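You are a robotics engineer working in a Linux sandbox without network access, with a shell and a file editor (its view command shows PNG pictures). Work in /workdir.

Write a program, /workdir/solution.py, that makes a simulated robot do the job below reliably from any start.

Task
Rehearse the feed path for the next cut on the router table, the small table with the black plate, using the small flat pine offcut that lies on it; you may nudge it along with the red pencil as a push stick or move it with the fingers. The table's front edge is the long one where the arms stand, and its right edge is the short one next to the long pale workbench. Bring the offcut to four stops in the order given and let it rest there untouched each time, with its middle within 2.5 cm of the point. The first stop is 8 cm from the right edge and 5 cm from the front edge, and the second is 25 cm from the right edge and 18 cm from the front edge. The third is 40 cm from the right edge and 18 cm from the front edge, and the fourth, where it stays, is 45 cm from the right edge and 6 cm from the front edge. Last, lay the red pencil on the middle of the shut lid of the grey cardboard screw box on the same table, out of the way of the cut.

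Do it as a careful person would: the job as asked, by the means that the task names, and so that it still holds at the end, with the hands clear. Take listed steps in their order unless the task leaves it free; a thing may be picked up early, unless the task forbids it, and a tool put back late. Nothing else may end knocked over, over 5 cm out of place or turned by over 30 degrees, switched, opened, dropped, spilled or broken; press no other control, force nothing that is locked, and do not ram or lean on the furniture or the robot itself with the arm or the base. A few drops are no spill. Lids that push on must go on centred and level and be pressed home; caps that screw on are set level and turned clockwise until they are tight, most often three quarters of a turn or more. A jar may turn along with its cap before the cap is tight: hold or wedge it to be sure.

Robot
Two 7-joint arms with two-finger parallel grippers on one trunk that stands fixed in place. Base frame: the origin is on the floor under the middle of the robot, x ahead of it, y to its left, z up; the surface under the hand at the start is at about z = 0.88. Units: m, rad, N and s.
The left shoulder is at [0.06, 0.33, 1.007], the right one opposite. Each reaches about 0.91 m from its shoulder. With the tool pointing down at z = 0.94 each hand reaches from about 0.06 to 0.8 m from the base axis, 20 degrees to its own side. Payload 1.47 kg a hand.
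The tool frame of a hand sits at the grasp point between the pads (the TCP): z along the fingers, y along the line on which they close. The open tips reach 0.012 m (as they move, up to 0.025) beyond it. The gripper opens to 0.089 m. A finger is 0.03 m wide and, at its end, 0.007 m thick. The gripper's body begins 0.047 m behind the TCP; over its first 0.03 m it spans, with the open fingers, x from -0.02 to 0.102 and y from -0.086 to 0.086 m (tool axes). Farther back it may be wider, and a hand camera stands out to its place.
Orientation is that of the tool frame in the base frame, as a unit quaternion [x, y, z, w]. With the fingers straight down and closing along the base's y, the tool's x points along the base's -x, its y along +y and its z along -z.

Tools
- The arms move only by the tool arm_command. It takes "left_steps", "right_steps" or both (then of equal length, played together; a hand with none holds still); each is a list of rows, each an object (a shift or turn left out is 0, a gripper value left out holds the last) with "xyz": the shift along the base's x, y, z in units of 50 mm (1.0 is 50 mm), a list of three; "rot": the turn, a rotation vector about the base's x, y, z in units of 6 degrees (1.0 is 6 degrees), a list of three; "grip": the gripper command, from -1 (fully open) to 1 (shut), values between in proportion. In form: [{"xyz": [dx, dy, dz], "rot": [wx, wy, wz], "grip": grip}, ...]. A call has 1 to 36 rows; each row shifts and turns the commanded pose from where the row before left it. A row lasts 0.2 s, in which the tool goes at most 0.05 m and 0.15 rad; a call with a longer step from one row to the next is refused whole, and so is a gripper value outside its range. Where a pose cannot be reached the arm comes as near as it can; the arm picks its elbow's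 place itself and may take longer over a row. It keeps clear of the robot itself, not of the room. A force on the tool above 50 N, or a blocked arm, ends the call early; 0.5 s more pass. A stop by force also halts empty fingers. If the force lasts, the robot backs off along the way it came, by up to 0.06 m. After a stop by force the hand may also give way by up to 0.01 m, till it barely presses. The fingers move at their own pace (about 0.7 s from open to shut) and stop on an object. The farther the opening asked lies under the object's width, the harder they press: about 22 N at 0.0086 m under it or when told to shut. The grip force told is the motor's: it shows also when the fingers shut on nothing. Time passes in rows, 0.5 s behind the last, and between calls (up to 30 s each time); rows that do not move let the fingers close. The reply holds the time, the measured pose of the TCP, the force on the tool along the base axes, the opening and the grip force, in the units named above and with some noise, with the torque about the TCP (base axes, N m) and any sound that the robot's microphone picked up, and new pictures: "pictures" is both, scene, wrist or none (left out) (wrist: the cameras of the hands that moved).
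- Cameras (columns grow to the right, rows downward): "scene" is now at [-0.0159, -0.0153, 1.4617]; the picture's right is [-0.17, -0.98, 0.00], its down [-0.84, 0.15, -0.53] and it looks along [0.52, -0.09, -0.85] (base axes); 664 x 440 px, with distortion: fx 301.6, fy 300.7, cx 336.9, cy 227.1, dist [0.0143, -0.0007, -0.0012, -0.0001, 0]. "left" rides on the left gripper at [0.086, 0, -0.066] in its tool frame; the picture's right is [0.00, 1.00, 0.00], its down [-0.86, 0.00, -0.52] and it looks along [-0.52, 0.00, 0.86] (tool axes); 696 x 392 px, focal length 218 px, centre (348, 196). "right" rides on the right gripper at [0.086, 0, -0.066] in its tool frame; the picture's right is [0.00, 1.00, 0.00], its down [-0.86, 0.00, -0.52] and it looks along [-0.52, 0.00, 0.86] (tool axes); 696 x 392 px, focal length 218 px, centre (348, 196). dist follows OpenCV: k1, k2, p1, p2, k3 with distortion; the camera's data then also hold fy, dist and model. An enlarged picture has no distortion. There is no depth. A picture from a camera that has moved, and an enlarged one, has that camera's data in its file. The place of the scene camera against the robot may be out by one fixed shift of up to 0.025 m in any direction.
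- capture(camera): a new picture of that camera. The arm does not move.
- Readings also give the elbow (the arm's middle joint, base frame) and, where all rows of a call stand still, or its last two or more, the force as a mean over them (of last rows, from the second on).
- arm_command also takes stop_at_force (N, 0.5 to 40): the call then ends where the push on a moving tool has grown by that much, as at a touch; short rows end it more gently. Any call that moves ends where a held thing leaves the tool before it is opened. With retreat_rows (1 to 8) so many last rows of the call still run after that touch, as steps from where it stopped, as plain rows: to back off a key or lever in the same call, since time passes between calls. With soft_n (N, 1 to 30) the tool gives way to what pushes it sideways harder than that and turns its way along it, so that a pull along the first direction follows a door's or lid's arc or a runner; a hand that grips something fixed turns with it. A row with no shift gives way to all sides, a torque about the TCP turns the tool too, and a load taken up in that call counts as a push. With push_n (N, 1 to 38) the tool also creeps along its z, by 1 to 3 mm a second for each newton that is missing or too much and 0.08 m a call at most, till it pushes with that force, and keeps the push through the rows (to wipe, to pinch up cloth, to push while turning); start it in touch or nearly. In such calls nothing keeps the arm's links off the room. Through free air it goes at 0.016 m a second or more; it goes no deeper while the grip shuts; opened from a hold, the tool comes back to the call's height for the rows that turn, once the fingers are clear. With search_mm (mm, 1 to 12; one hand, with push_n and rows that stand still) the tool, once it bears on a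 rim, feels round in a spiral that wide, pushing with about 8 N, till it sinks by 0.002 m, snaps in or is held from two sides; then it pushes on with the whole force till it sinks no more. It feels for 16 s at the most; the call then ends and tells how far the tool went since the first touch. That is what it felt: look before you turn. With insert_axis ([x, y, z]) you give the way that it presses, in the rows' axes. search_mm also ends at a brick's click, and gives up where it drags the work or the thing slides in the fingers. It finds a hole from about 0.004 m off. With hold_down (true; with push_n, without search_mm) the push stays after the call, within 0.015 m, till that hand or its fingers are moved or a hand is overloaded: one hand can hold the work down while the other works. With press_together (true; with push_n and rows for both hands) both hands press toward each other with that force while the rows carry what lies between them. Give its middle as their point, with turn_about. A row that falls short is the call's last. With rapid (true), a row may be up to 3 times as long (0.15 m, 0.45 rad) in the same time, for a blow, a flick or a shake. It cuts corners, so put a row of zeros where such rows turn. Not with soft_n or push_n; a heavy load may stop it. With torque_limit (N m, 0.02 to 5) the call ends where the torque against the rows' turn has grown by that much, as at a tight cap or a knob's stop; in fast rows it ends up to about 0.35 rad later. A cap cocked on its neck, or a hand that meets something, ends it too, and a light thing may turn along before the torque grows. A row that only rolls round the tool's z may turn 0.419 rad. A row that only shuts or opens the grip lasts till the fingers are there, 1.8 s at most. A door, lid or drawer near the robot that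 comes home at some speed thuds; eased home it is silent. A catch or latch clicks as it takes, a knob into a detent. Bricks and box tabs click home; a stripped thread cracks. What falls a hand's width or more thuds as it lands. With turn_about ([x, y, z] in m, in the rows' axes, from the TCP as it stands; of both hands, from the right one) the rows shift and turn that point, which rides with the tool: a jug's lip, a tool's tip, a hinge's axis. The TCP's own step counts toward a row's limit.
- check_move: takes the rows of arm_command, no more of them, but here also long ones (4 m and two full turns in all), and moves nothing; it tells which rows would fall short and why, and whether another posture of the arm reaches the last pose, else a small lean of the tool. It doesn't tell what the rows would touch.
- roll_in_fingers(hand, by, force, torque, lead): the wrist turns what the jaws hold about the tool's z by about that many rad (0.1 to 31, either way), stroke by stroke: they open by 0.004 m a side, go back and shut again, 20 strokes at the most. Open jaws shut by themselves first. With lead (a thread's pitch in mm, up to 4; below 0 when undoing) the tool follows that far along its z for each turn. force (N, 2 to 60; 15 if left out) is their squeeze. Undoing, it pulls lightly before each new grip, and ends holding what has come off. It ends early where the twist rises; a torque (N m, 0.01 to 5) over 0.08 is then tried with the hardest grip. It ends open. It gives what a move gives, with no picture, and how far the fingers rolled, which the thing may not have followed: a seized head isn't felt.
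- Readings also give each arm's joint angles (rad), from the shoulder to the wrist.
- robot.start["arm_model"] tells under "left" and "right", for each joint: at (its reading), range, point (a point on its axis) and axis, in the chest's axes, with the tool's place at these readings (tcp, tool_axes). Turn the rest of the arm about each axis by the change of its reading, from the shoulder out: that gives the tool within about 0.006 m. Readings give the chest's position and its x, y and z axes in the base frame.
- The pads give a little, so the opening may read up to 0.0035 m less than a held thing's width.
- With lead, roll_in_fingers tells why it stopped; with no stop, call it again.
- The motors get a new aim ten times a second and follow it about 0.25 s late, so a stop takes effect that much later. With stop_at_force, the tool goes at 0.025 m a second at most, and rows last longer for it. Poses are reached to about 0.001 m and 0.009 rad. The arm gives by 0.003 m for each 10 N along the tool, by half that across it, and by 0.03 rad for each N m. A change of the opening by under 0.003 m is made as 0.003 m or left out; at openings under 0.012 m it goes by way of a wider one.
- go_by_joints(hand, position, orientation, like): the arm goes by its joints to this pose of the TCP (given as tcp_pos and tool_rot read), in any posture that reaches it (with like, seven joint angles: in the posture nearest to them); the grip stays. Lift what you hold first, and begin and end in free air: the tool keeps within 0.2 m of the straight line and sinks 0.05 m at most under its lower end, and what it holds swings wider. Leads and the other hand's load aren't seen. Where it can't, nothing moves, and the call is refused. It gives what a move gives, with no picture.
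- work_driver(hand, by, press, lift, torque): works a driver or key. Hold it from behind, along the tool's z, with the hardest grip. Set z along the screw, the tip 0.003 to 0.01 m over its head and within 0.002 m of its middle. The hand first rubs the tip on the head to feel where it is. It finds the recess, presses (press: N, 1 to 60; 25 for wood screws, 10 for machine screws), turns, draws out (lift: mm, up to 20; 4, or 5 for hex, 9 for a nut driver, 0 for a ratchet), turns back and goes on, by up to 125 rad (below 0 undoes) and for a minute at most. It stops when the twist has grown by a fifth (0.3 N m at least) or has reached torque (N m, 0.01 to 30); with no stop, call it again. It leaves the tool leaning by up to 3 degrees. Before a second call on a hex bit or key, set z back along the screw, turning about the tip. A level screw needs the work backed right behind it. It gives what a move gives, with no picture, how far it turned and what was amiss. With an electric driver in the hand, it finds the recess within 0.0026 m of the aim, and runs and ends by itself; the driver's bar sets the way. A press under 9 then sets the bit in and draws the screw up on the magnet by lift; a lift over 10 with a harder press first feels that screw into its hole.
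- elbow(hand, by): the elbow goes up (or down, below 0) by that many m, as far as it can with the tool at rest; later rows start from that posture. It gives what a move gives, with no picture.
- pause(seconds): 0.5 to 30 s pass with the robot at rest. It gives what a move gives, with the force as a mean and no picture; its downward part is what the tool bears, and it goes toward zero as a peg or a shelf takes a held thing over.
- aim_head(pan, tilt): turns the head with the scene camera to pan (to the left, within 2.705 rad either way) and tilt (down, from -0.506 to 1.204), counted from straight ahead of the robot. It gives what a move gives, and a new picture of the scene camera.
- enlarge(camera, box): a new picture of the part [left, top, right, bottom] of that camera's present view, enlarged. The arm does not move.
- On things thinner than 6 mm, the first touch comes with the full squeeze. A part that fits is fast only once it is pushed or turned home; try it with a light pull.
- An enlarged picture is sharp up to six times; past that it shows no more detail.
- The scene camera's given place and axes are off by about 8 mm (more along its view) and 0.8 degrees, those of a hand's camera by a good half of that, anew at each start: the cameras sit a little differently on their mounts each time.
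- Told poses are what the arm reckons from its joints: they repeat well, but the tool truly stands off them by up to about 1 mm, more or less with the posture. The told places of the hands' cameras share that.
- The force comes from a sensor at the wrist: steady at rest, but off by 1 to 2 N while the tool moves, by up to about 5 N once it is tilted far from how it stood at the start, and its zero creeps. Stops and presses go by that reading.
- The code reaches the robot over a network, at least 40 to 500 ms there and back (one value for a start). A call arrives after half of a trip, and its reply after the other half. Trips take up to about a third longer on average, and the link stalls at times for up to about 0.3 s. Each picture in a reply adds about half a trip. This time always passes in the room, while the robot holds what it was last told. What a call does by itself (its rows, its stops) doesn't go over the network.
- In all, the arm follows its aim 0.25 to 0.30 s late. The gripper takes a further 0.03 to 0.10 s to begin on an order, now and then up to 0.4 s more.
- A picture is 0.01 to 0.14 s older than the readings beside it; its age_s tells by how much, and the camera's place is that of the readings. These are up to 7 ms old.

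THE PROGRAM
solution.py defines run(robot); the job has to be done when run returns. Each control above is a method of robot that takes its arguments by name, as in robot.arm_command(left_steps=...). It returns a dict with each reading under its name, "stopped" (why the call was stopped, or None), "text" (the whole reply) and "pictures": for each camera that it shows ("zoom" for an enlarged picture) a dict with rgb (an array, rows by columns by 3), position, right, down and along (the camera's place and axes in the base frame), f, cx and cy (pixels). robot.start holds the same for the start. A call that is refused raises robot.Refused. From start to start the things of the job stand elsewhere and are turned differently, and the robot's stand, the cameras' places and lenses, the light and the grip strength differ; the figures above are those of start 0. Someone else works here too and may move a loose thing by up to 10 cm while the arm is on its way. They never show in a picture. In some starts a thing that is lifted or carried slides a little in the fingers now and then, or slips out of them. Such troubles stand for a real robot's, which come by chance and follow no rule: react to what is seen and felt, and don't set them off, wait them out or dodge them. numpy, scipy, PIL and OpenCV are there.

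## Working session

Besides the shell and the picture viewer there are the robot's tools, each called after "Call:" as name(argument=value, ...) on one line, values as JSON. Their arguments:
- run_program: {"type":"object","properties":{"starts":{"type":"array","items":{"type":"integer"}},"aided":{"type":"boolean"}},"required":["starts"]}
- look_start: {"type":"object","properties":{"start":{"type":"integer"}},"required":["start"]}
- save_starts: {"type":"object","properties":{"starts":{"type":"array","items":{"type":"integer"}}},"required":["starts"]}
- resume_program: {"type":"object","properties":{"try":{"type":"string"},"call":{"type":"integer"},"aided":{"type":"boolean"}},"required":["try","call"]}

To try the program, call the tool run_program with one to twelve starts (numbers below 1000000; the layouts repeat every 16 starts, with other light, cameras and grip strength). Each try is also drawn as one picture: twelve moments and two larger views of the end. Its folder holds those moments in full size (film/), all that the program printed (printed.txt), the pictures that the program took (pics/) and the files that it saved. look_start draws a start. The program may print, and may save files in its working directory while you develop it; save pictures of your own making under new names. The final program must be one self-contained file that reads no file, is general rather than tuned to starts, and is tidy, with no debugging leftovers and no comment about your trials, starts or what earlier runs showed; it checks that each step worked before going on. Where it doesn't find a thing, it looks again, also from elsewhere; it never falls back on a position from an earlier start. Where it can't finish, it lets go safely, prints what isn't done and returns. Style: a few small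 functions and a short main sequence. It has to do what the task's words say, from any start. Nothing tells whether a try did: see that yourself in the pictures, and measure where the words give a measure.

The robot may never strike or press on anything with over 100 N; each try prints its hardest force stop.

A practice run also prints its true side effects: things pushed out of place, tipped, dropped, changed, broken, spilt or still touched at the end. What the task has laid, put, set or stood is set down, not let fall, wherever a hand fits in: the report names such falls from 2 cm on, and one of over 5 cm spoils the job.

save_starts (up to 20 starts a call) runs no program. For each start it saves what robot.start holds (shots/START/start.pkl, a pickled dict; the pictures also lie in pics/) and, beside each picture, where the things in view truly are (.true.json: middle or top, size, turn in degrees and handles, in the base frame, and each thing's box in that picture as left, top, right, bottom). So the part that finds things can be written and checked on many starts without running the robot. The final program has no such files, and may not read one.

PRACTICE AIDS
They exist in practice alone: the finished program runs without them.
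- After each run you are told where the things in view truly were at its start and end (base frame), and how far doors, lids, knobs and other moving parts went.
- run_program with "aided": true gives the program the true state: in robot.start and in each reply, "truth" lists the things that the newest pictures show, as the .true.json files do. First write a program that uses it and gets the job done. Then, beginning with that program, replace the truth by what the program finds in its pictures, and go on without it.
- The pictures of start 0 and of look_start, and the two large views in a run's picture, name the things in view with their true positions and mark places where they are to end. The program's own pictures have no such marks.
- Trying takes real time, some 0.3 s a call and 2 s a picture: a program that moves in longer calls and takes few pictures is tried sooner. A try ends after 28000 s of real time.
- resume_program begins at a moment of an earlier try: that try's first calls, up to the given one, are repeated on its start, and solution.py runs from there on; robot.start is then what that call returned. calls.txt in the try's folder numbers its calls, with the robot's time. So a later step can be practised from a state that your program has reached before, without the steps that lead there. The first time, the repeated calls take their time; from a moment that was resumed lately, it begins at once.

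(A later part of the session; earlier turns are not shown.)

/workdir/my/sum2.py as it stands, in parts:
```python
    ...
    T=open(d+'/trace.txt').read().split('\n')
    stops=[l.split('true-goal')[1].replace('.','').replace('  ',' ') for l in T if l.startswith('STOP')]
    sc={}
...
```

Call:
run_program(starts=[1011,29], aided=true)

```text
start 1011: the program ran to its end; ended at 525 s after 346 calls; force stops 0; side effects: none; picture: runs/018_start1011/film.png
truly, at the start (base frame, m): pine scrap middle [0.34, 0.102, 0.889], turned -180.0 degrees; router table front edge top [0.3, 0.05, 0.88], turned -90.0 degrees; black insert plate top [0.45, 0.05, 0.88], turned -90.0 degrees; router table top top [0.45, 0.05, 0.88], turned -90.0 degrees; pencil middle [0.287, -0.215, 0.884], turned 119.0 degrees; screw box lid middle [0.651, -0.239, 0.945], turned to -0.0 degrees (shut 0.0, open 150.0); front right corner plate screw middle [0.387, -0.093, 0.873], slid to -0.0 (shut 0.0, open 0.008); cream driver bit middle [0.607, 0.183, 0.909], turned to -0.0 degrees (shut 0.0, open 360.0); screw box middle [0.642, -0.238, 0.912], turned -96.0 degrees; cream driver trigger middle [0.66, 0.235, 0.911], slid to -0.0 (shut 0.0, open 0.008); cream driver direction switch middle [0.681, 0.224, 0.907], slid to -0.004 (shut -0.004, open 0.004); impact driver middle [0.683, 0.248, 0.915], turned -85.0 degrees; five amp hour battery middle [0.666, 0.36, 0.917], turned -85.0 degrees; thick pine board middle [0.44, -0.61, 0.897], turned -87.0 degrees
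truly, at the end (base frame, m): pine scrap middle [0.317, 0.147, 0.889], turned -90.0 degrees; router table front edge top [0.3, 0.05, 0.88], turned -90.0 degrees; black insert plate top [0.45, 0.05, 0.88], turned -90.0 degrees; router table top top [0.45, 0.05, 0.88], turned -90.0 degrees; pencil middle [0.655, -0.233, 0.95], turned -96.0 degrees; screw box lid middle [0.651, -0.239, 0.945], turned to -0.0 degrees (shut 0.0, open 150.0); thick pine board middle [0.44, -0.61, 0.897], turned -87.0 degrees; five amp hour battery middle [0.666, 0.36, 0.917], turned -85.0 degrees; grey rag middle [0.667, -0.567, 0.908], its own corners [[0.632, -0.505, 0.885], [0.731, -0.577, 0.887], [0.572, -0.68, 0.915], [0.704, -0.543, 0.944]], 20% lying open
truly, parts that move: screw box lid turns from 0 (shut) to 150 (open) degrees: -0 at the start, -0 to -0 on the way, -0 at the end; front right corner plate screw slides from 0 (shut) to 8 (open) mm: -0 at the start, -0 to -0 on the way, -0 at the end; cream driver bit turns from 0 (shut) to 360 (open) degrees: -0 at the start, -0 to -0 on the way, -0 at the end; cream driver trigger slides from 0 (shut) to 8 (open) mm: -0 at the start, -0 to -0 on the way, -0 at the end; cream driver direction switch slides from -4 (shut) to 4 (open) mm: -4 at the start, -4 to -4 on the way, -4 at the end; chamfer bit turns from 0 (shut) to 360 (open) degrees: -0 at the start, -0 to -0 on the way, -0 at the end; right side plate screw slides from 0 (shut) to 8 (open) mm: -0 at the start, -0 to -0 on the way, -0 at the end; back right corner plate screw slides from 0 (shut) to 8 (open) mm: -0 at the start, -0 to -0 on the way, -0 at the end
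rot 0 took 1
feed 0 took 114
feed 1 took 34
feed 2 took 38
feed 3 took 47
rot 0 took 1
feed 0 took 62
feed 1 took 59
feed 2 took 35
feed 3 took 35
stow 0 took 54
feed 3 took 8

start 29: the program ran to its end; ended at 497 s after 293 calls; force stops 0; side effects: none; picture: runs/018_start29/film.png
truly, at the start (base frame, m): pine scrap middle [0.468, 0.084, 0.889], turned -173.0 degrees; router table front edge top [0.35, 0.05, 0.88], turned -90.0 degrees; black insert plate top [0.5, 0.05, 0.88], turned -90.0 degrees; router table top top [0.5, 0.05, 0.88], turned -90.0 degrees; pencil middle [0.423, -0.204, 0.884], turned 70.0 degrees; screw box lid middle [0.701, -0.239, 0.945], turned to -0.0 degrees (shut 0.0, open 150.0); cream driver bit middle [0.657, 0.183, 0.909], turned to -0.0 degrees (shut 0.0, open 360.0); screw box middle [0.692, -0.238, 0.912], turned -96.0 degrees; cream driver trigger middle [0.71, 0.235, 0.911], slid to -0.0 (shut 0.0, open 0.008); impact driver middle [0.733, 0.247, 0.915], turned -85.0 degrees
truly, at the end (base frame, m): pine scrap middle [0.365, 0.15, 0.889], turned -90.0 degrees; router table front edge top [0.35, 0.05, 0.88], turned -90.0 degrees; black insert plate top [0.5, 0.05, 0.88], turned -90.0 degrees; router table top top [0.5, 0.05, 0.88], turned -90.0 degrees; pencil middle [0.699, -0.242, 0.95], turned 84.0 degrees; screw box lid middle [0.701, -0.239, 0.945], turned to -0.0 degrees (shut 0.0, open 150.0); thick pine board middle [0.49, -0.61, 0.897], turned -87.0 degrees
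truly, parts that move: screw box lid turns from 0 (shut) to 150 (open) degrees: -0 at the start, -0 to -0 on the way, -0 at the end; cream driver bit turns from 0 (shut) to 360 (open) degrees: -0 at the start, -0 to -0 on the way, -0 at the end; cream driver trigger slides from 0 (shut) to 8 (open) mm: -0 at the start, -0 to -0 on the way, -0 at the end; back right middle plate screw slides from 0 (shut) to 8 (open) mm: -0 at the start, -0 to -0 on the way, -0 at the end; front right middle plate screw slides from 0 (shut) to 8 (open) mm: -0 at the start, -0 to -0 on the way, -0 at the end; front right corner plate screw slides from 0 (shut) to 8 (open) mm: -0 at the start, -0 to -0 on the way, -0 at the end; front left corner plate screw slides from 0 (shut) to 8 (open) mm: -0 at the start, -0 to -0 on the way, -0 at the end; left side plate screw slides from 0 (shut) to 8 (open) mm: -0 at the start, -0 to -0 on the way, -0 at the end
rot 0 took 1
feed 0 took 87
feed 1 took 38
feed 2 took 42
feed 3 took 52
rot 0 took 1
feed 0 took 41
feed 1 took 39
feed 2 took 41
feed 3 took 39
stow 0 took 63
feed 3 took 9
```

```bash
cd /workdir && grep -h STOP runs/018*/trace.txt | sed 's/STOP //; s/true-goal//' | tr '\n' ' '; echo; for d in runs/00[89]* runs/018*; do echo -n "${d#runs/} "; grep -h 'black plate' $d/trace.txt | sed 's/.*score \([0-9.]*\).*/\1/' | tr '\n' ' '; grep -h '^FIT' $d/trace.txt | sed 's/.*z=0.88) //' | tr '\n' ' '; echo; done
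```

```text
(0.05, 0.08)  [-4. -3.] (0.18, 0.25)  [-4. -1.] (0.18, 0.4)  [-4. -2.] (0.06, 0.45)  [-5. -1.] (0.05, 0.08)  [-3. -3.] (0.18, 0.25)  [-3. -6.] (0.18, 0.4)  [-4. -0.] (0.06, 0.45)  [-3. -3.] (0.06, 0.45)  [-3. -3.] (0.05, 0.08)  [-5.  1.] (0.18, 0.25)  [-5. -1.] (0.18, 0.4)  [-5. -2.] (0.06, 0.45)  [-5. -1.] (0.05, 0.08)  [-5. -2.] (0.18, 0.25)  [-5. -1.] (0.18, 0.4)  [-6. -1.] (0.06, 0.45)  [-5. -0.] (0.06, 0.45)  [-5. -0.] 
008_start16 0.84 0.81 [137, 83, 64, 18, 69, 44] 
008_start17 0.87 0.77 [141, 78, 65, 17, 67, 40] 
008_start18 0.86 0.79 [141, 91, 63, 15, 68, 42] 
008_start19 0.88 0.80 [132, 83, 58, 17, 63, 43] 
008_start20 0.85 0.77 [141, 85, 64, 16, 69, 42] 
008_start21 0.84 0.81 [136, 91, 63, 14, 68, 44] 
008_start22 0.86 0.79 [139, 79, 65, 17, 68, 45] 
008_start23 0.81 0.86 [130, 73, 67, 50, 68, 42] 
009_start24 0.84 0.86 [126, 83, 66, 45, 67, 44] 
009_start25 0.85 0.76 [134, 84, 64, 16, 52, 40] 
009_start26 0.79 0.79 [141, 84, 67, 22, 67, 40] 
009_start27 0.90 0.89 [128, 84, 65, 45, 68, 44] 
009_start29 0.77 0.77 [122, 80, 65, 23, 63, 43] 
009_start30 0.86 0.77 [142, 83, 64, 19, 63, 42] 
009_start31 0.83 0.82 [122, 84, 45, 45, 65, 42] 
009_start44 0.85 0.80 0.82 [124, 88, 60, 8, 67, 28] [132, 65, 63, 16, 42, 67] 
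018_start1011 0.84 0.79 [116, 73, 57, 17, 68, 45] 
018_start29 0.76 0.76 [124, 82, 66, 22, 65, 43] 
```

```bash
cd /workdir && cp my/final.py solution.py && awk 'length>120' solution.py
```

```text
(no output)
```

Call:
run_program(starts=[1016,1017,1018,1019,1020,1021,1022,1023])

```text
start 1016: the program ran to its end; ended at 263 s after 140 calls; force stops 0; side effects: none; picture: runs/019_start1016/film.png
truly, at the start (base frame, m): pine scrap middle [0.46, 0.137, 0.889], turned 5.0 degrees; router table front edge top [0.25, 0.05, 0.88], turned -90.0 degrees; black insert plate top [0.4, 0.05, 0.88], turned -90.0 degrees; router table top top [0.4, 0.05, 0.88], turned -90.0 degrees; pencil middle [0.477, -0.018, 0.884], turned -88.0 degrees; screw box lid middle [0.601, -0.239, 0.945], turned to -0.0 degrees (shut 0.0, open 150.0); front left middle plate screw middle [0.338, 0.099, 0.873], slid to -0.0 (shut 0.0, open 0.008); front right corner plate screw middle [0.337, -0.093, 0.873], slid to -0.0 (shut 0.0, open 0.008); screw box middle [0.592, -0.238, 0.912], turned -96.0 degrees; front right middle plate screw middle [0.337, 0.003, 0.873], slid to -0.0 (shut 0.0, open 0.008); cream driver bit middle [0.557, 0.183, 0.909], turned to -0.0 degrees (shut 0.0, open 360.0); cream driver trigger middle [0.61, 0.235, 0.911], slid to -0.0 (shut 0.0, open 0.008); cream driver direction switch middle [0.631, 0.224, 0.907], slid to -0.004 (shut -0.004, open 0.004); impact driver middle [0.633, 0.248, 0.915], turned -85.0 degrees; five amp hour battery middle [0.616, 0.36, 0.917], turned -85.0 degrees; thick pine board middle [0.39, -0.61, 0.897], turned -87.0 degrees
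truly, at the end (base frame, m): pine scrap middle [0.263, 0.15, 0.889], turned 90.0 degrees; router table front edge top [0.25, 0.05, 0.88], turned -90.0 degrees; black insert plate top [0.4, 0.05, 0.88], turned -90.0 degrees; router table top top [0.4, 0.05, 0.88], turned -90.0 degrees; pencil middle [0.6, -0.233, 0.95], turned -96.0 degrees; screw box lid middle [0.601, -0.239, 0.945], turned to -0.0 degrees (shut 0.0, open 150.0); thick pine board middle [0.39, -0.61, 0.897], turned -87.0 degrees; five amp hour battery middle [0.616, 0.36, 0.917], turned -85.0 degrees; grey rag middle [0.617, -0.567, 0.908], its own corners [[0.582, -0.505, 0.885], [0.681, -0.577, 0.887], [0.522, -0.68, 0.915], [0.654, -0.543, 0.944]], 20% lying open; screw box middle [0.592, -0.238, 0.912], turned -96.0 degrees; cream driver trigger middle [0.61, 0.235, 0.911], slid to -0.0 (shut 0.0, open 0.008); cream driver bit middle [0.557, 0.183, 0.909], turned to -0.0 degrees (shut 0.0, open 360.0); router speed dial middle [0.636, -0.71, 0.97], turned to 120.0 degrees (shut 0.0, open 240.0); trim router middle [0.637, -0.75, 1.024], turned 180.0 degrees; impact driver middle [0.633, 0.248, 0.915], turned -85.0 degrees; router switch middle [0.599, -0.75, 0.964], slid to -0.0 (shut 0.0, open 0.009)
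truly, parts that move: screw box lid turns from 0 (shut) to 150 (open) degrees: -0 at the start, -0 to -0 on the way, -0 at the end; front left middle plate screw slides from 0 (shut) to 8 (open) mm: -0 at the start, -0 to -0 on the way, -0 at the end; front right corner plate screw slides from 0 (shut) to 8 (open) mm: -0 at the start, -0 to -0 on the way, -0 at the end; front right middle plate screw slides from 0 (shut) to 8 (open) mm: -0 at the start, -0 to -0 on the way, -0 at the end; cream driver bit turns from 0 (shut) to 360 (open) degrees: -0 at the start, -0 to -0 on the way, -0 at the end; cream driver trigger slides from 0 (shut) to 8 (open) mm: -0 at the start, -0 to -0 on the way, -0 at the end; cream driver direction switch slides from -4 (shut) to 4 (open) mm: -4 at the start, -4 to -4 on the way, -4 at the end; chamfer bit turns from 0 (shut) to 360 (open) degrees: -0 at the start, -0 to -0 on the way, -0 at the end
stop 1: 8.0 cm from the right edge, 4.9 cm from the front edge
stop 2: 25.2 cm from the right edge, 17.8 cm from the front edge
stop 3: 40.3 cm from the right edge, 17.8 cm from the front edge
stop 4: 45.3 cm from the right edge, 5.7 cm from the front edge

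start 1017: the program ran to its end; ended at 433 s after 252 calls; force stops 0; side effects: none; picture: runs/019_start1017/film.png
truly, at the start (base frame, m): pine scrap middle [0.403, -0.083, 0.889], turned -90.0 degrees; router table front edge top [0.3, 0.05, 0.88], turned -90.0 degrees; black insert plate top [0.45, 0.05, 0.88], turned -90.0 degrees; router table top top [0.45, 0.05, 0.88], turned -90.0 degrees; pencil middle [0.339, -0.221, 0.884], turned -19.0 degrees; screw box lid middle [0.651, -0.239, 0.945], turned to -0.0 degrees (shut 0.0, open 150.0); cream driver bit middle [0.607, 0.183, 0.909], turned to -0.0 degrees (shut 0.0, open 360.0); screw box middle [0.642, -0.238, 0.912], turned -96.0 degrees; cream driver trigger middle [0.66, 0.235, 0.911], slid to -0.0 (shut 0.0, open 0.008); impact driver middle [0.683, 0.248, 0.915], turned -85.0 degrees
truly, at the end (base frame, m): pine scrap middle [0.315, 0.149, 0.889], turned -90.0 degrees; router table front edge top [0.3, 0.05, 0.88], turned -90.0 degrees; black insert plate top [0.45, 0.05, 0.88], turned -90.0 degrees; router table top top [0.45, 0.05, 0.88], turned -90.0 degrees; pencil middle [0.651, -0.245, 0.95], turned 84.0 degrees; screw box lid middle [0.651, -0.239, 0.945], turned to -0.0 degrees (shut 0.0, open 150.0); thick pine board middle [0.44, -0.61, 0.897], turned -87.0 degrees; five amp hour battery middle [0.666, 0.36, 0.917], turned -85.0 degrees; grey rag middle [0.667, -0.567, 0.908], its own corners [[0.632, -0.505, 0.885], [0.731, -0.577, 0.887], [0.572, -0.68, 0.915], [0.704, -0.543, 0.944]], 20% lying open
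truly, parts that move: screw box lid turns from 0 (shut) to 150 (open) degrees: -0 at the start, -0 to -0 on the way, -0 at the end; cream driver bit turns from 0 (shut) to 360 (open) degrees: -0 at the start, -0 to -0 on the way, -0 at the end; cream driver trigger slides from 0 (shut) to 8 (open) mm: -0 at the start, -0 to -0 on the way, -0 at the end; right side plate screw slides from 0 (shut) to 8 (open) mm: -0 at the start, -0 to -0 on the way, -0 at the end; front right middle plate screw slides from 0 (shut) to 8 (open) mm: -0 at the start, -0 to -0 on the way, -0 at the end; front left middle plate screw slides from 0 (shut) to 8 (open) mm: -0 at the start, -0 to -0 on the way, -0 at the end; back right corner plate screw slides from 0 (shut) to 8 (open) mm: -0 at the start, -0 to -0 on the way, -0 at the end; back right middle plate screw slides from 0 (shut) to 8 (open) mm: -0 at the start, -0 to -0 on the way, -0 at the end
stop 1: 8.1 cm from the right edge, 5.1 cm from the front edge
stop 2: 25.3 cm from the right edge, 18.3 cm from the front edge
stop 3: 40.1 cm from the right edge, 18.2 cm from the front edge
stop 4: 45.3 cm from the right edge, 6.0 cm from the front edge

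start 1018: the program ran to its end; ended at 368 s after 201 calls; force stops 0; side effects: none; picture: runs/019_start1018/film.png
truly, at the start (base frame, m): pine scrap middle [0.506, 0.12, 0.889], turned 88.0 degrees; router table front edge top [0.25, 0.05, 0.88], turned -90.0 degrees; black insert plate top [0.4, 0.05, 0.88], turned -90.0 degrees; router table top top [0.4, 0.05, 0.88], turned -90.0 degrees; pencil middle [0.31, -0.197, 0.884], turned -53.0 degrees; screw box lid middle [0.601, -0.239, 0.945], turned to -0.0 degrees (shut 0.0, open 150.0); cream driver bit middle [0.557, 0.183, 0.909], turned to -0.0 degrees (shut 0.0, open 360.0); screw box middle [0.592, -0.238, 0.912], turned -96.0 degrees; cream driver trigger middle [0.61, 0.235, 0.911], slid to -0.0 (shut 0.0, open 0.008); impact driver middle [0.633, 0.248, 0.915], turned -85.0 degrees; five amp hour battery middle [0.616, 0.36, 0.917], turned -85.0 degrees
truly, at the end (base frame, m): pine scrap middle [0.264, 0.15, 0.889], turned 90.0 degrees; router table front edge top [0.25, 0.05, 0.88], turned -90.0 degrees; black insert plate top [0.4, 0.05, 0.88], turned -90.0 degrees; router table top top [0.4, 0.05, 0.88], turned -90.0 degrees; pencil middle [0.601, -0.244, 0.95], turned 84.0 degrees; screw box lid middle [0.601, -0.239, 0.945], turned to -0.0 degrees (shut 0.0, open 150.0); thick pine board middle [0.39, -0.61, 0.897], turned -87.0 degrees; five amp hour battery middle [0.616, 0.36, 0.917], turned -85.0 degrees; grey rag middle [0.617, -0.567, 0.908], its own corners [[0.582, -0.505, 0.885], [0.681, -0.577, 0.887], [0.522, -0.68, 0.915], [0.654, -0.543, 0.944]], 20% lying open; screw box middle [0.592, -0.238, 0.912], turned -96.0 degrees; cream driver trigger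 middle [0.61, 0.235, 0.911], slid to -0.0 (shut 0.0, open 0.008); cream driver bit middle [0.557, 0.183, 0.909], turned to -0.0 degrees (shut 0.0, open 360.0); router speed dial middle [0.636, -0.71, 0.97], turned to 120.0 degrees (shut 0.0, open 240.0); trim router middle [0.637, -0.75, 1.024], turned 180.0 degrees; impact driver middle [0.633, 0.248, 0.915], turned -85.0 degrees; router switch middle [0.599, -0.75, 0.964], slid to -0.0 (shut 0.0, open 0.009)
truly, parts that move: screw box lid turns from 0 (shut) to 150 (open) degrees: -0 at the start, -0 to -0 on the way, -0 at the end; cream driver bit turns from 0 (shut) to 360 (open) degrees: -0 at the start, -0 to -0 on the way, -0 at the end; cream driver trigger slides from 0 (shut) to 8 (open) mm: -0 at the start, -0 to -0 on the way, -0 at the end; router speed dial turns from 0 (shut) to 240 (open) degrees: 120 at the start, 120 to 120 on the way, 120 at the end; router switch slides from 0 (shut) to 9 (open) mm: -0 at the start, -0 to -0 on the way, -0 at the end; right side plate screw slides from 0 (shut) to 8 (open) mm: -0 at the start, -0 to -0 on the way, -0 at the end; back right corner plate screw slides from 0 (shut) to 8 (open) mm: -0 at the start, -0 to -0 on the way, -0 at the end; front right corner plate screw slides from 0 (shut) to 8 (open) mm: -0 at the start, -0 to -0 on the way, -0 at the end
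stop 1: 8.0 cm from the right edge, 4.9 cm from the front edge
stop 2: 25.0 cm from the right edge, 17.7 cm from the front edge
stop 3: 40.5 cm from the right edge, 17.7 cm from the front edge
stop 4: 45.3 cm from the right edge, 5.9 cm from the front edge

start 1019: the program ran to its end; ended at 299 s after 161 calls; force stops 0; side effects: none; picture: runs/019_start1019/film.png
truly, at the start (base frame, m): pine scrap middle [0.328, 0.011, 0.889], turned -93.0 degrees; router table front edge top [0.3, 0.05, 0.88], turned -90.0 degrees; black insert plate top [0.45, 0.05, 0.88], turned -90.0 degrees; router table top top [0.45, 0.05, 0.88], turned -90.0 degrees; pencil middle [0.351, -0.186, 0.884], turned 100.0 degrees; screw box lid middle [0.651, -0.239, 0.945], turned to -0.0 degrees (shut 0.0, open 150.0); cream driver bit middle [0.607, 0.183, 0.909], turned to -0.0 degrees (shut 0.0, open 360.0); cream driver trigger middle [0.66, 0.235, 0.911], slid to -0.0 (shut 0.0, open 0.008); screw box middle [0.642, -0.238, 0.912], turned -96.0 degrees; impact driver middle [0.683, 0.248, 0.915], turned -85.0 degrees
truly, at the end (base frame, m): pine scrap middle [0.316, 0.148, 0.889], turned -90.0 degrees; router table front edge top [0.3, 0.05, 0.88], turned -90.0 degrees; black insert plate top [0.45, 0.05, 0.88], turned -90.0 degrees; router table top top [0.45, 0.05, 0.88], turned -90.0 degrees; pencil middle [0.649, -0.243, 0.95], turned 84.0 degrees; screw box lid middle [0.651, -0.239, 0.945], turned to -0.0 degrees (shut 0.0, open 150.0); thick pine board middle [0.44, -0.61, 0.897], turned -87.0 degrees; five amp hour battery middle [0.666, 0.36, 0.917], turned -85.0 degrees; grey rag middle [0.667, -0.567, 0.908], its own corners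 [[0.632, -0.505, 0.885], [0.731, -0.577, 0.887], [0.572, -0.68, 0.915], [0.704, -0.543, 0.944]], 20% lying open
truly, parts that move: screw box lid turns from 0 (shut) to 150 (open) degrees: -0 at the start, -0 to -0 on the way, -0 at the end; cream driver bit turns from 0 (shut) to 360 (open) degrees: -0 at the start, -0 to -0 on the way, -0 at the end; cream driver trigger slides from 0 (shut) to 8 (open) mm: -0 at the start, -0 to -0 on the way, -0 at the end; front right corner plate screw slides from 0 (shut) to 8 (open) mm: -0 at the start, -0 to -0 on the way, -0 at the end; right side plate screw slides from 0 (shut) to 8 (open) mm: -0 at the start, -0 to -0 on the way, -0 at the end; back right corner plate screw slides from 0 (shut) to 8 (open) mm: -0 at the start, -0 to -0 on the way, -0 at the end; front right middle plate screw slides from 0 (shut) to 8 (open) mm: -0 at the start, -0 to -0 on the way, -0 at the end; front left middle plate screw slides from 0 (shut) to 8 (open) mm: -0 at the start, -0 to -0 on the way, -0 at the end
stop 1: 7.9 cm from the right edge, 5.0 cm from the front edge
stop 2: 25.2 cm from the right edge, 18.2 cm from the front edge
stop 3: 40.2 cm from the right edge, 18.3 cm from the front edge
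stop 4: 45.2 cm from the right edge, 6.1 cm from the front edge

start 1020: the program ran to its end; ended at 289 s after 170 calls; force stops 0; side effects: none; picture: runs/019_start1020/film.png
truly, at the start (base frame, m): pine scrap middle [0.545, 0.178, 0.889], turned 7.0 degrees; router table front edge top [0.3, 0.05, 0.88], turned -90.0 degrees; black insert plate top [0.45, 0.05, 0.88], turned -90.0 degrees; router table top top [0.45, 0.05, 0.88], turned -90.0 degrees; pencil middle [0.437, -0.202, 0.884], turned -171.0 degrees; screw box lid middle [0.651, -0.239, 0.945], turned to -0.0 degrees (shut 0.0, open 150.0); cream driver bit middle [0.607, 0.183, 0.909], turned to -0.0 degrees (shut 0.0, open 360.0); cream driver trigger middle [0.66, 0.235, 0.911], slid to -0.0 (shut 0.0, open 0.008); screw box middle [0.642, -0.238, 0.912], turned -96.0 degrees; impact driver middle [0.683, 0.248, 0.915], turned -85.0 degrees
truly, at the end (base frame, m): pine scrap middle [0.315, 0.149, 0.889], turned 90.0 degrees; router table front edge top [0.3, 0.05, 0.88], turned -90.0 degrees; black insert plate top [0.45, 0.05, 0.88], turned -90.0 degrees; router table top top [0.45, 0.05, 0.88], turned -90.0 degrees; pencil middle [0.654, -0.233, 0.95], turned -96.0 degrees; screw box lid middle [0.651, -0.239, 0.945], turned to -0.0 degrees (shut 0.0, open 150.0); thick pine board middle [0.44, -0.61, 0.897], turned -87.0 degrees; five amp hour battery middle [0.666, 0.36, 0.917], turned -85.0 degrees; left side plate screw middle [0.499, 0.194, 0.873], slid to -0.0 (shut 0.0, open 0.008); grey rag middle [0.667, -0.567, 0.908], its own corners [[0.632, -0.505, 0.885], [0.731, -0.577, 0.887], [0.572, -0.68, 0.915], [0.704, -0.543, 0.944]], 20% lying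 open
truly, parts that move: screw box lid turns from 0 (shut) to 150 (open) degrees: -0 at the start, -0 to -0 on the way, -0 at the end; cream driver bit turns from 0 (shut) to 360 (open) degrees: -0 at the start, -0 to -0 on the way, -0 at the end; cream driver trigger slides from 0 (shut) to 8 (open) mm: -0 at the start, -0 to -0 on the way, -0 at the end; front right corner plate screw slides from 0 (shut) to 8 (open) mm: -0 at the start, -0 to -0 on the way, -0 at the end; right side plate screw slides from 0 (shut) to 8 (open) mm: -0 at the start, -0 to -0 on the way, -0 at the end; back right corner plate screw slides from 0 (shut) to 8 (open) mm: -0 at the start, -0 to -0 on the way, -0 at the end; front right middle plate screw slides from 0 (shut) to 8 (open) mm: -0 at the start, -0 to -0 on the way, -0 at the end; cream driver direction switch slides from -4 (shut) to 4 (open) mm: -4 at the start, -4 to -4 on the way, -4 at the end
stop 1: 7.9 cm from the right edge, 4.9 cm from the front edge
stop 2: 24.9 cm from the right edge, 18.0 cm from the front edge
stop 3: 39.9 cm from the right edge, 17.9 cm from the front edge
stop 4: 45.1 cm from the right edge, 5.9 cm from the front edge

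start 1021: the program ran to its end; ended at 292 s after 174 calls; force stops 0; side effects: none; picture: runs/019_start1021/film.png
truly, at the start (base frame, m): pine scrap middle [0.468, 0.084, 0.889], turned -173.0 degrees; router table front edge top [0.35, 0.05, 0.88], turned -90.0 degrees; black insert plate top [0.5, 0.05, 0.88], turned -90.0 degrees; router table top top [0.5, 0.05, 0.88], turned -90.0 degrees; pencil middle [0.423, -0.204, 0.884], turned 70.0 degrees; screw box lid middle [0.701, -0.239, 0.945], turned to -0.0 degrees (shut 0.0, open 150.0); cream driver bit middle [0.657, 0.183, 0.909], turned to -0.0 degrees (shut 0.0, open 360.0); cream driver trigger middle [0.71, 0.235, 0.911], slid to -0.0 (shut 0.0, open 0.008); impact driver middle [0.733, 0.248, 0.915], turned -85.0 degrees
truly, at the end (base frame, m): pine scrap middle [0.366, 0.148, 0.889], turned -90.0 degrees; router table front edge top [0.35, 0.05, 0.88], turned -90.0 degrees; black insert plate top [0.5, 0.05, 0.88], turned -90.0 degrees; router table top top [0.5, 0.05, 0.88], turned -90.0 degrees; pencil middle [0.702, -0.244, 0.95], turned 84.0 degrees; screw box lid middle [0.701, -0.239, 0.945], turned to -0.0 degrees (shut 0.0, open 150.0); thick pine board middle [0.49, -0.61, 0.897], turned -87.0 degrees
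truly, parts that move: screw box lid turns from 0 (shut) to 150 (open) degrees: -0 at the start, -0 to -0 on the way, -0 at the end; cream driver bit turns from 0 (shut) to 360 (open) degrees: -0 at the start, -0 to -0 on the way, -0 at the end; cream driver trigger slides from 0 (shut) to 8 (open) mm: -0 at the start, -0 to -0 on the way, -0 at the end; front right corner plate screw slides from 0 (shut) to 8 (open) mm: -0 at the start, -0 to -0 on the way, -0 at the end; front right middle plate screw slides from 0 (shut) to 8 (open) mm: -0 at the start, -0 to -0 on the way, -0 at the end; front left corner plate screw slides from 0 (shut) to 8 (open) mm: -0 at the start, -0 to -0 on the way, -0 at the end; left side plate screw slides from 0 (shut) to 8 (open) mm: -0 at the start, -0 to -0 on the way, -0 at the end; right side plate screw slides from 0 (shut) to 8 (open) mm: -0 at the start, -0 to -0 on the way, -0 at the end
stop 1: 7.9 cm from the right edge, 5.0 cm from the front edge
stop 2: 25.1 cm from the right edge, 18.3 cm from the front edge
stop 3: 40.6 cm from the right edge, 18.3 cm from the front edge
stop 4: 45.2 cm from the right edge, 6.1 cm from the front edge

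start 1022: the program ran to its end; ended at 263 s after 161 calls; force stops 0; side effects: none; picture: runs/019_start1022/film.png
truly, at the start (base frame, m): pine scrap middle [0.498, -0.124, 0.889], turned -87.0 degrees; router table front edge top [0.25, 0.0, 0.88], turned -90.0 degrees; black insert plate top [0.4, 0.0, 0.88], turned -90.0 degrees; router table top top [0.4, 0.0, 0.88], turned -90.0 degrees; pencil middle [0.375, -0.324, 0.884], turned 169.0 degrees; screw box lid middle [0.601, -0.289, 0.945], turned to -0.0 degrees (shut 0.0, open 150.0); cream driver bit middle [0.557, 0.133, 0.909], turned to -0.0 degrees (shut 0.0, open 360.0); front left middle plate screw middle [0.338, 0.049, 0.873], slid to -0.0 (shut 0.0, open 0.008); front right middle plate screw middle [0.337, -0.047, 0.873], slid to -0.0 (shut 0.0, open 0.008); right side plate screw middle [0.45, -0.143, 0.873], slid to -0.0 (shut 0.0, open 0.008); front left corner plate screw middle [0.338, 0.145, 0.873], slid to -0.0 (shut 0.0, open 0.008); cream driver trigger middle [0.61, 0.185, 0.911], slid to -0.0 (shut 0.0, open 0.008); front right corner plate screw middle [0.337, -0.143, 0.873], slid to -0.0 (shut 0.0, open 0.008); impact driver middle [0.633, 0.198, 0.915], turned -85.0 degrees; screw box middle [0.592, -0.288, 0.912], turned -96.0 degrees; five amp hour battery middle [0.616, 0.31, 0.917], turned -85.0 degrees
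truly, at the end (base frame, m): pine scrap middle [0.264, 0.101, 0.889], turned -90.0 degrees; router table front edge top [0.25, 0.0, 0.88], turned -90.0 degrees; black insert plate top [0.4, 0.0, 0.88], turned -90.0 degrees; router table top top [0.4, 0.0, 0.88], turned -90.0 degrees; pencil middle [0.605, -0.283, 0.95], turned -96.0 degrees; screw box lid middle [0.601, -0.289, 0.945], turned to -0.0 degrees (shut 0.0, open 150.0); thick pine board middle [0.39, -0.66, 0.897], turned -87.0 degrees; five amp hour battery middle [0.616, 0.31, 0.917], turned -85.0 degrees; screw box middle [0.592, -0.288, 0.912], turned -96.0 degrees; grey rag middle [0.617, -0.617, 0.908], its own corners [[0.582, -0.555, 0.885], [0.681, -0.627, 0.887], [0.522, -0.73, 0.915], [0.654, -0.593, 0.944]], 20% lying open; front left corner plate screw middle [0.338, 0.145, 0.873], slid to -0.0 (shut 0.0, open 0.008); front right corner plate screw middle [0.337, -0.143, 0.873], slid to -0.0 (shut 0.0, open 0.008); right side plate screw middle [0.45, -0.143, 0.873], slid to -0.0 (shut 0.0, open 0.008)
truly, parts that move: screw box lid turns from 0 (shut) to 150 (open) degrees: -0 at the start, -0 to -0 on the way, -0 at the end; cream driver bit turns from 0 (shut) to 360 (open) degrees: -0 at the start, -0 to -0 on the way, -0 at the end; front left middle plate screw slides from 0 (shut) to 8 (open) mm: -0 at the start, -0 to -0 on the way, -0 at the end; front right middle plate screw slides from 0 (shut) to 8 (open) mm: -0 at the start, -0 to -0 on the way, -0 at the end; right side plate screw slides from 0 (shut) to 8 (open) mm: -0 at the start, -0 to -0 on the way, -0 at the end; front left corner plate screw slides from 0 (shut) to 8 (open) mm: -0 at the start, -0 to -0 on the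 way, -0 at the end; cream driver trigger slides from 0 (shut) to 8 (open) mm: -0 at the start, -0 to -0 on the way, -0 at the end; front right corner plate screw slides from 0 (shut) to 8 (open) mm: -0 at the start, -0 to -0 on the way, -0 at the end
stop 1: 8.2 cm from the right edge, 5.0 cm from the front edge
stop 2: 25.2 cm from the right edge, 18.1 cm from the front edge
stop 3: 40.1 cm from the right edge, 18.1 cm from the front edge
stop 4: 45.3 cm from the right edge, 5.9 cm from the front edge

start 1023: the program ran to its end; ended at 323 s after 161 calls; force stops 0; side effects: none; picture: runs/019_start1023/film.png
truly, at the start (base frame, m): pine scrap middle [0.492, -0.07, 0.889], turned 83.0 degrees; router table front edge top [0.25, 0.05, 0.88], turned -90.0 degrees; black insert plate top [0.4, 0.05, 0.88], turned -90.0 degrees; router table top top [0.4, 0.05, 0.88], turned -90.0 degrees; pencil middle [0.305, -0.08, 0.884], turned -92.0 degrees; screw box lid middle [0.601, -0.239, 0.945], turned to -0.0 degrees (shut 0.0, open 150.0); cream driver bit middle [0.557, 0.183, 0.909], turned to -0.0 degrees (shut 0.0, open 360.0); screw box middle [0.592, -0.238, 0.912], turned -96.0 degrees; cream driver trigger middle [0.61, 0.235, 0.911], slid to -0.0 (shut 0.0, open 0.008); impact driver middle [0.633, 0.248, 0.915], turned -85.0 degrees; five amp hour battery middle [0.616, 0.36, 0.917], turned -85.0 degrees
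truly, at the end (base frame, m): pine scrap middle [0.264, 0.15, 0.889], turned 90.0 degrees; router table front edge top [0.25, 0.05, 0.88], turned -90.0 degrees; black insert plate top [0.4, 0.05, 0.88], turned -90.0 degrees; router table top top [0.4, 0.05, 0.88], turned -90.0 degrees; pencil middle [0.602, -0.234, 0.95], turned -97.0 degrees; screw box lid middle [0.601, -0.239, 0.945], turned to -0.0 degrees (shut 0.0, open 150.0); thick pine board middle [0.39, -0.61, 0.897], turned -87.0 degrees; five amp hour battery middle [0.616, 0.36, 0.917], turned -85.0 degrees; grey rag middle [0.617, -0.567, 0.908], its own corners [[0.582, -0.505, 0.885], [0.681, -0.577, 0.887], [0.522, -0.68, 0.915], [0.654, -0.543, 0.944]], 20% lying open; screw box middle [0.592, -0.238, 0.912], turned -96.0 degrees; cream driver trigger middle [0.61, 0.235, 0.911], slid to -0.0 (shut 0.0, open 0.008); cream driver bit middle [0.557, 0.183, 0.909], turned to -0.0 degrees (shut 0.0, open 360.0); router speed dial middle [0.636, -0.71, 0.97], turned to 120.0 degrees (shut 0.0, open 240.0); trim router middle [0.637, -0.75, 1.024], turned 180.0 degrees; impact driver middle [0.633, 0.248, 0.915], turned -85.0 degrees; router switch middle [0.599, -0.75, 0.964], slid to -0.0 (shut 0.0, open 0.009)
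truly, parts that move: screw box lid turns from 0 (shut) to 150 (open) degrees: -0 at the start, -0 to -0 on the way, -0 at the end; cream driver bit turns from 0 (shut) to 360 (open) degrees: -0 at the start, -0 to -0 on the way, -0 at the end; cream driver trigger slides from 0 (shut) to 8 (open) mm: -0 at the start, -0 to -0 on the way, -0 at the end; router speed dial turns from 0 (shut) to 240 (open) degrees: 120 at the start, 120 to 120 on the way, 120 at the end; router switch slides from 0 (shut) to 9 (open) mm: -0 at the start, -0 to -0 on the way, -0 at the end; cream driver direction switch slides from -4 (shut) to 4 (open) mm: -4 at the start, -4 to -4 on the way, -4 at the end; front right corner plate screw slides from 0 (shut) to 8 (open) mm: -0 at the start, -0 to -0 on the way, -0 at the end; front right middle plate screw slides from 0 (shut) to 8 (open) mm: -0 at the start, -0 to -0 on the way, -0 at the end
stop 1: 8.1 cm from the right edge, 4.8 cm from the front edge
stop 2: 25.0 cm from the right edge, 17.7 cm from the front edge
stop 3: 40.2 cm from the right edge, 17.9 cm from the front edge
stop 4: 45.3 cm from the right edge, 5.9 cm from the front edge
```

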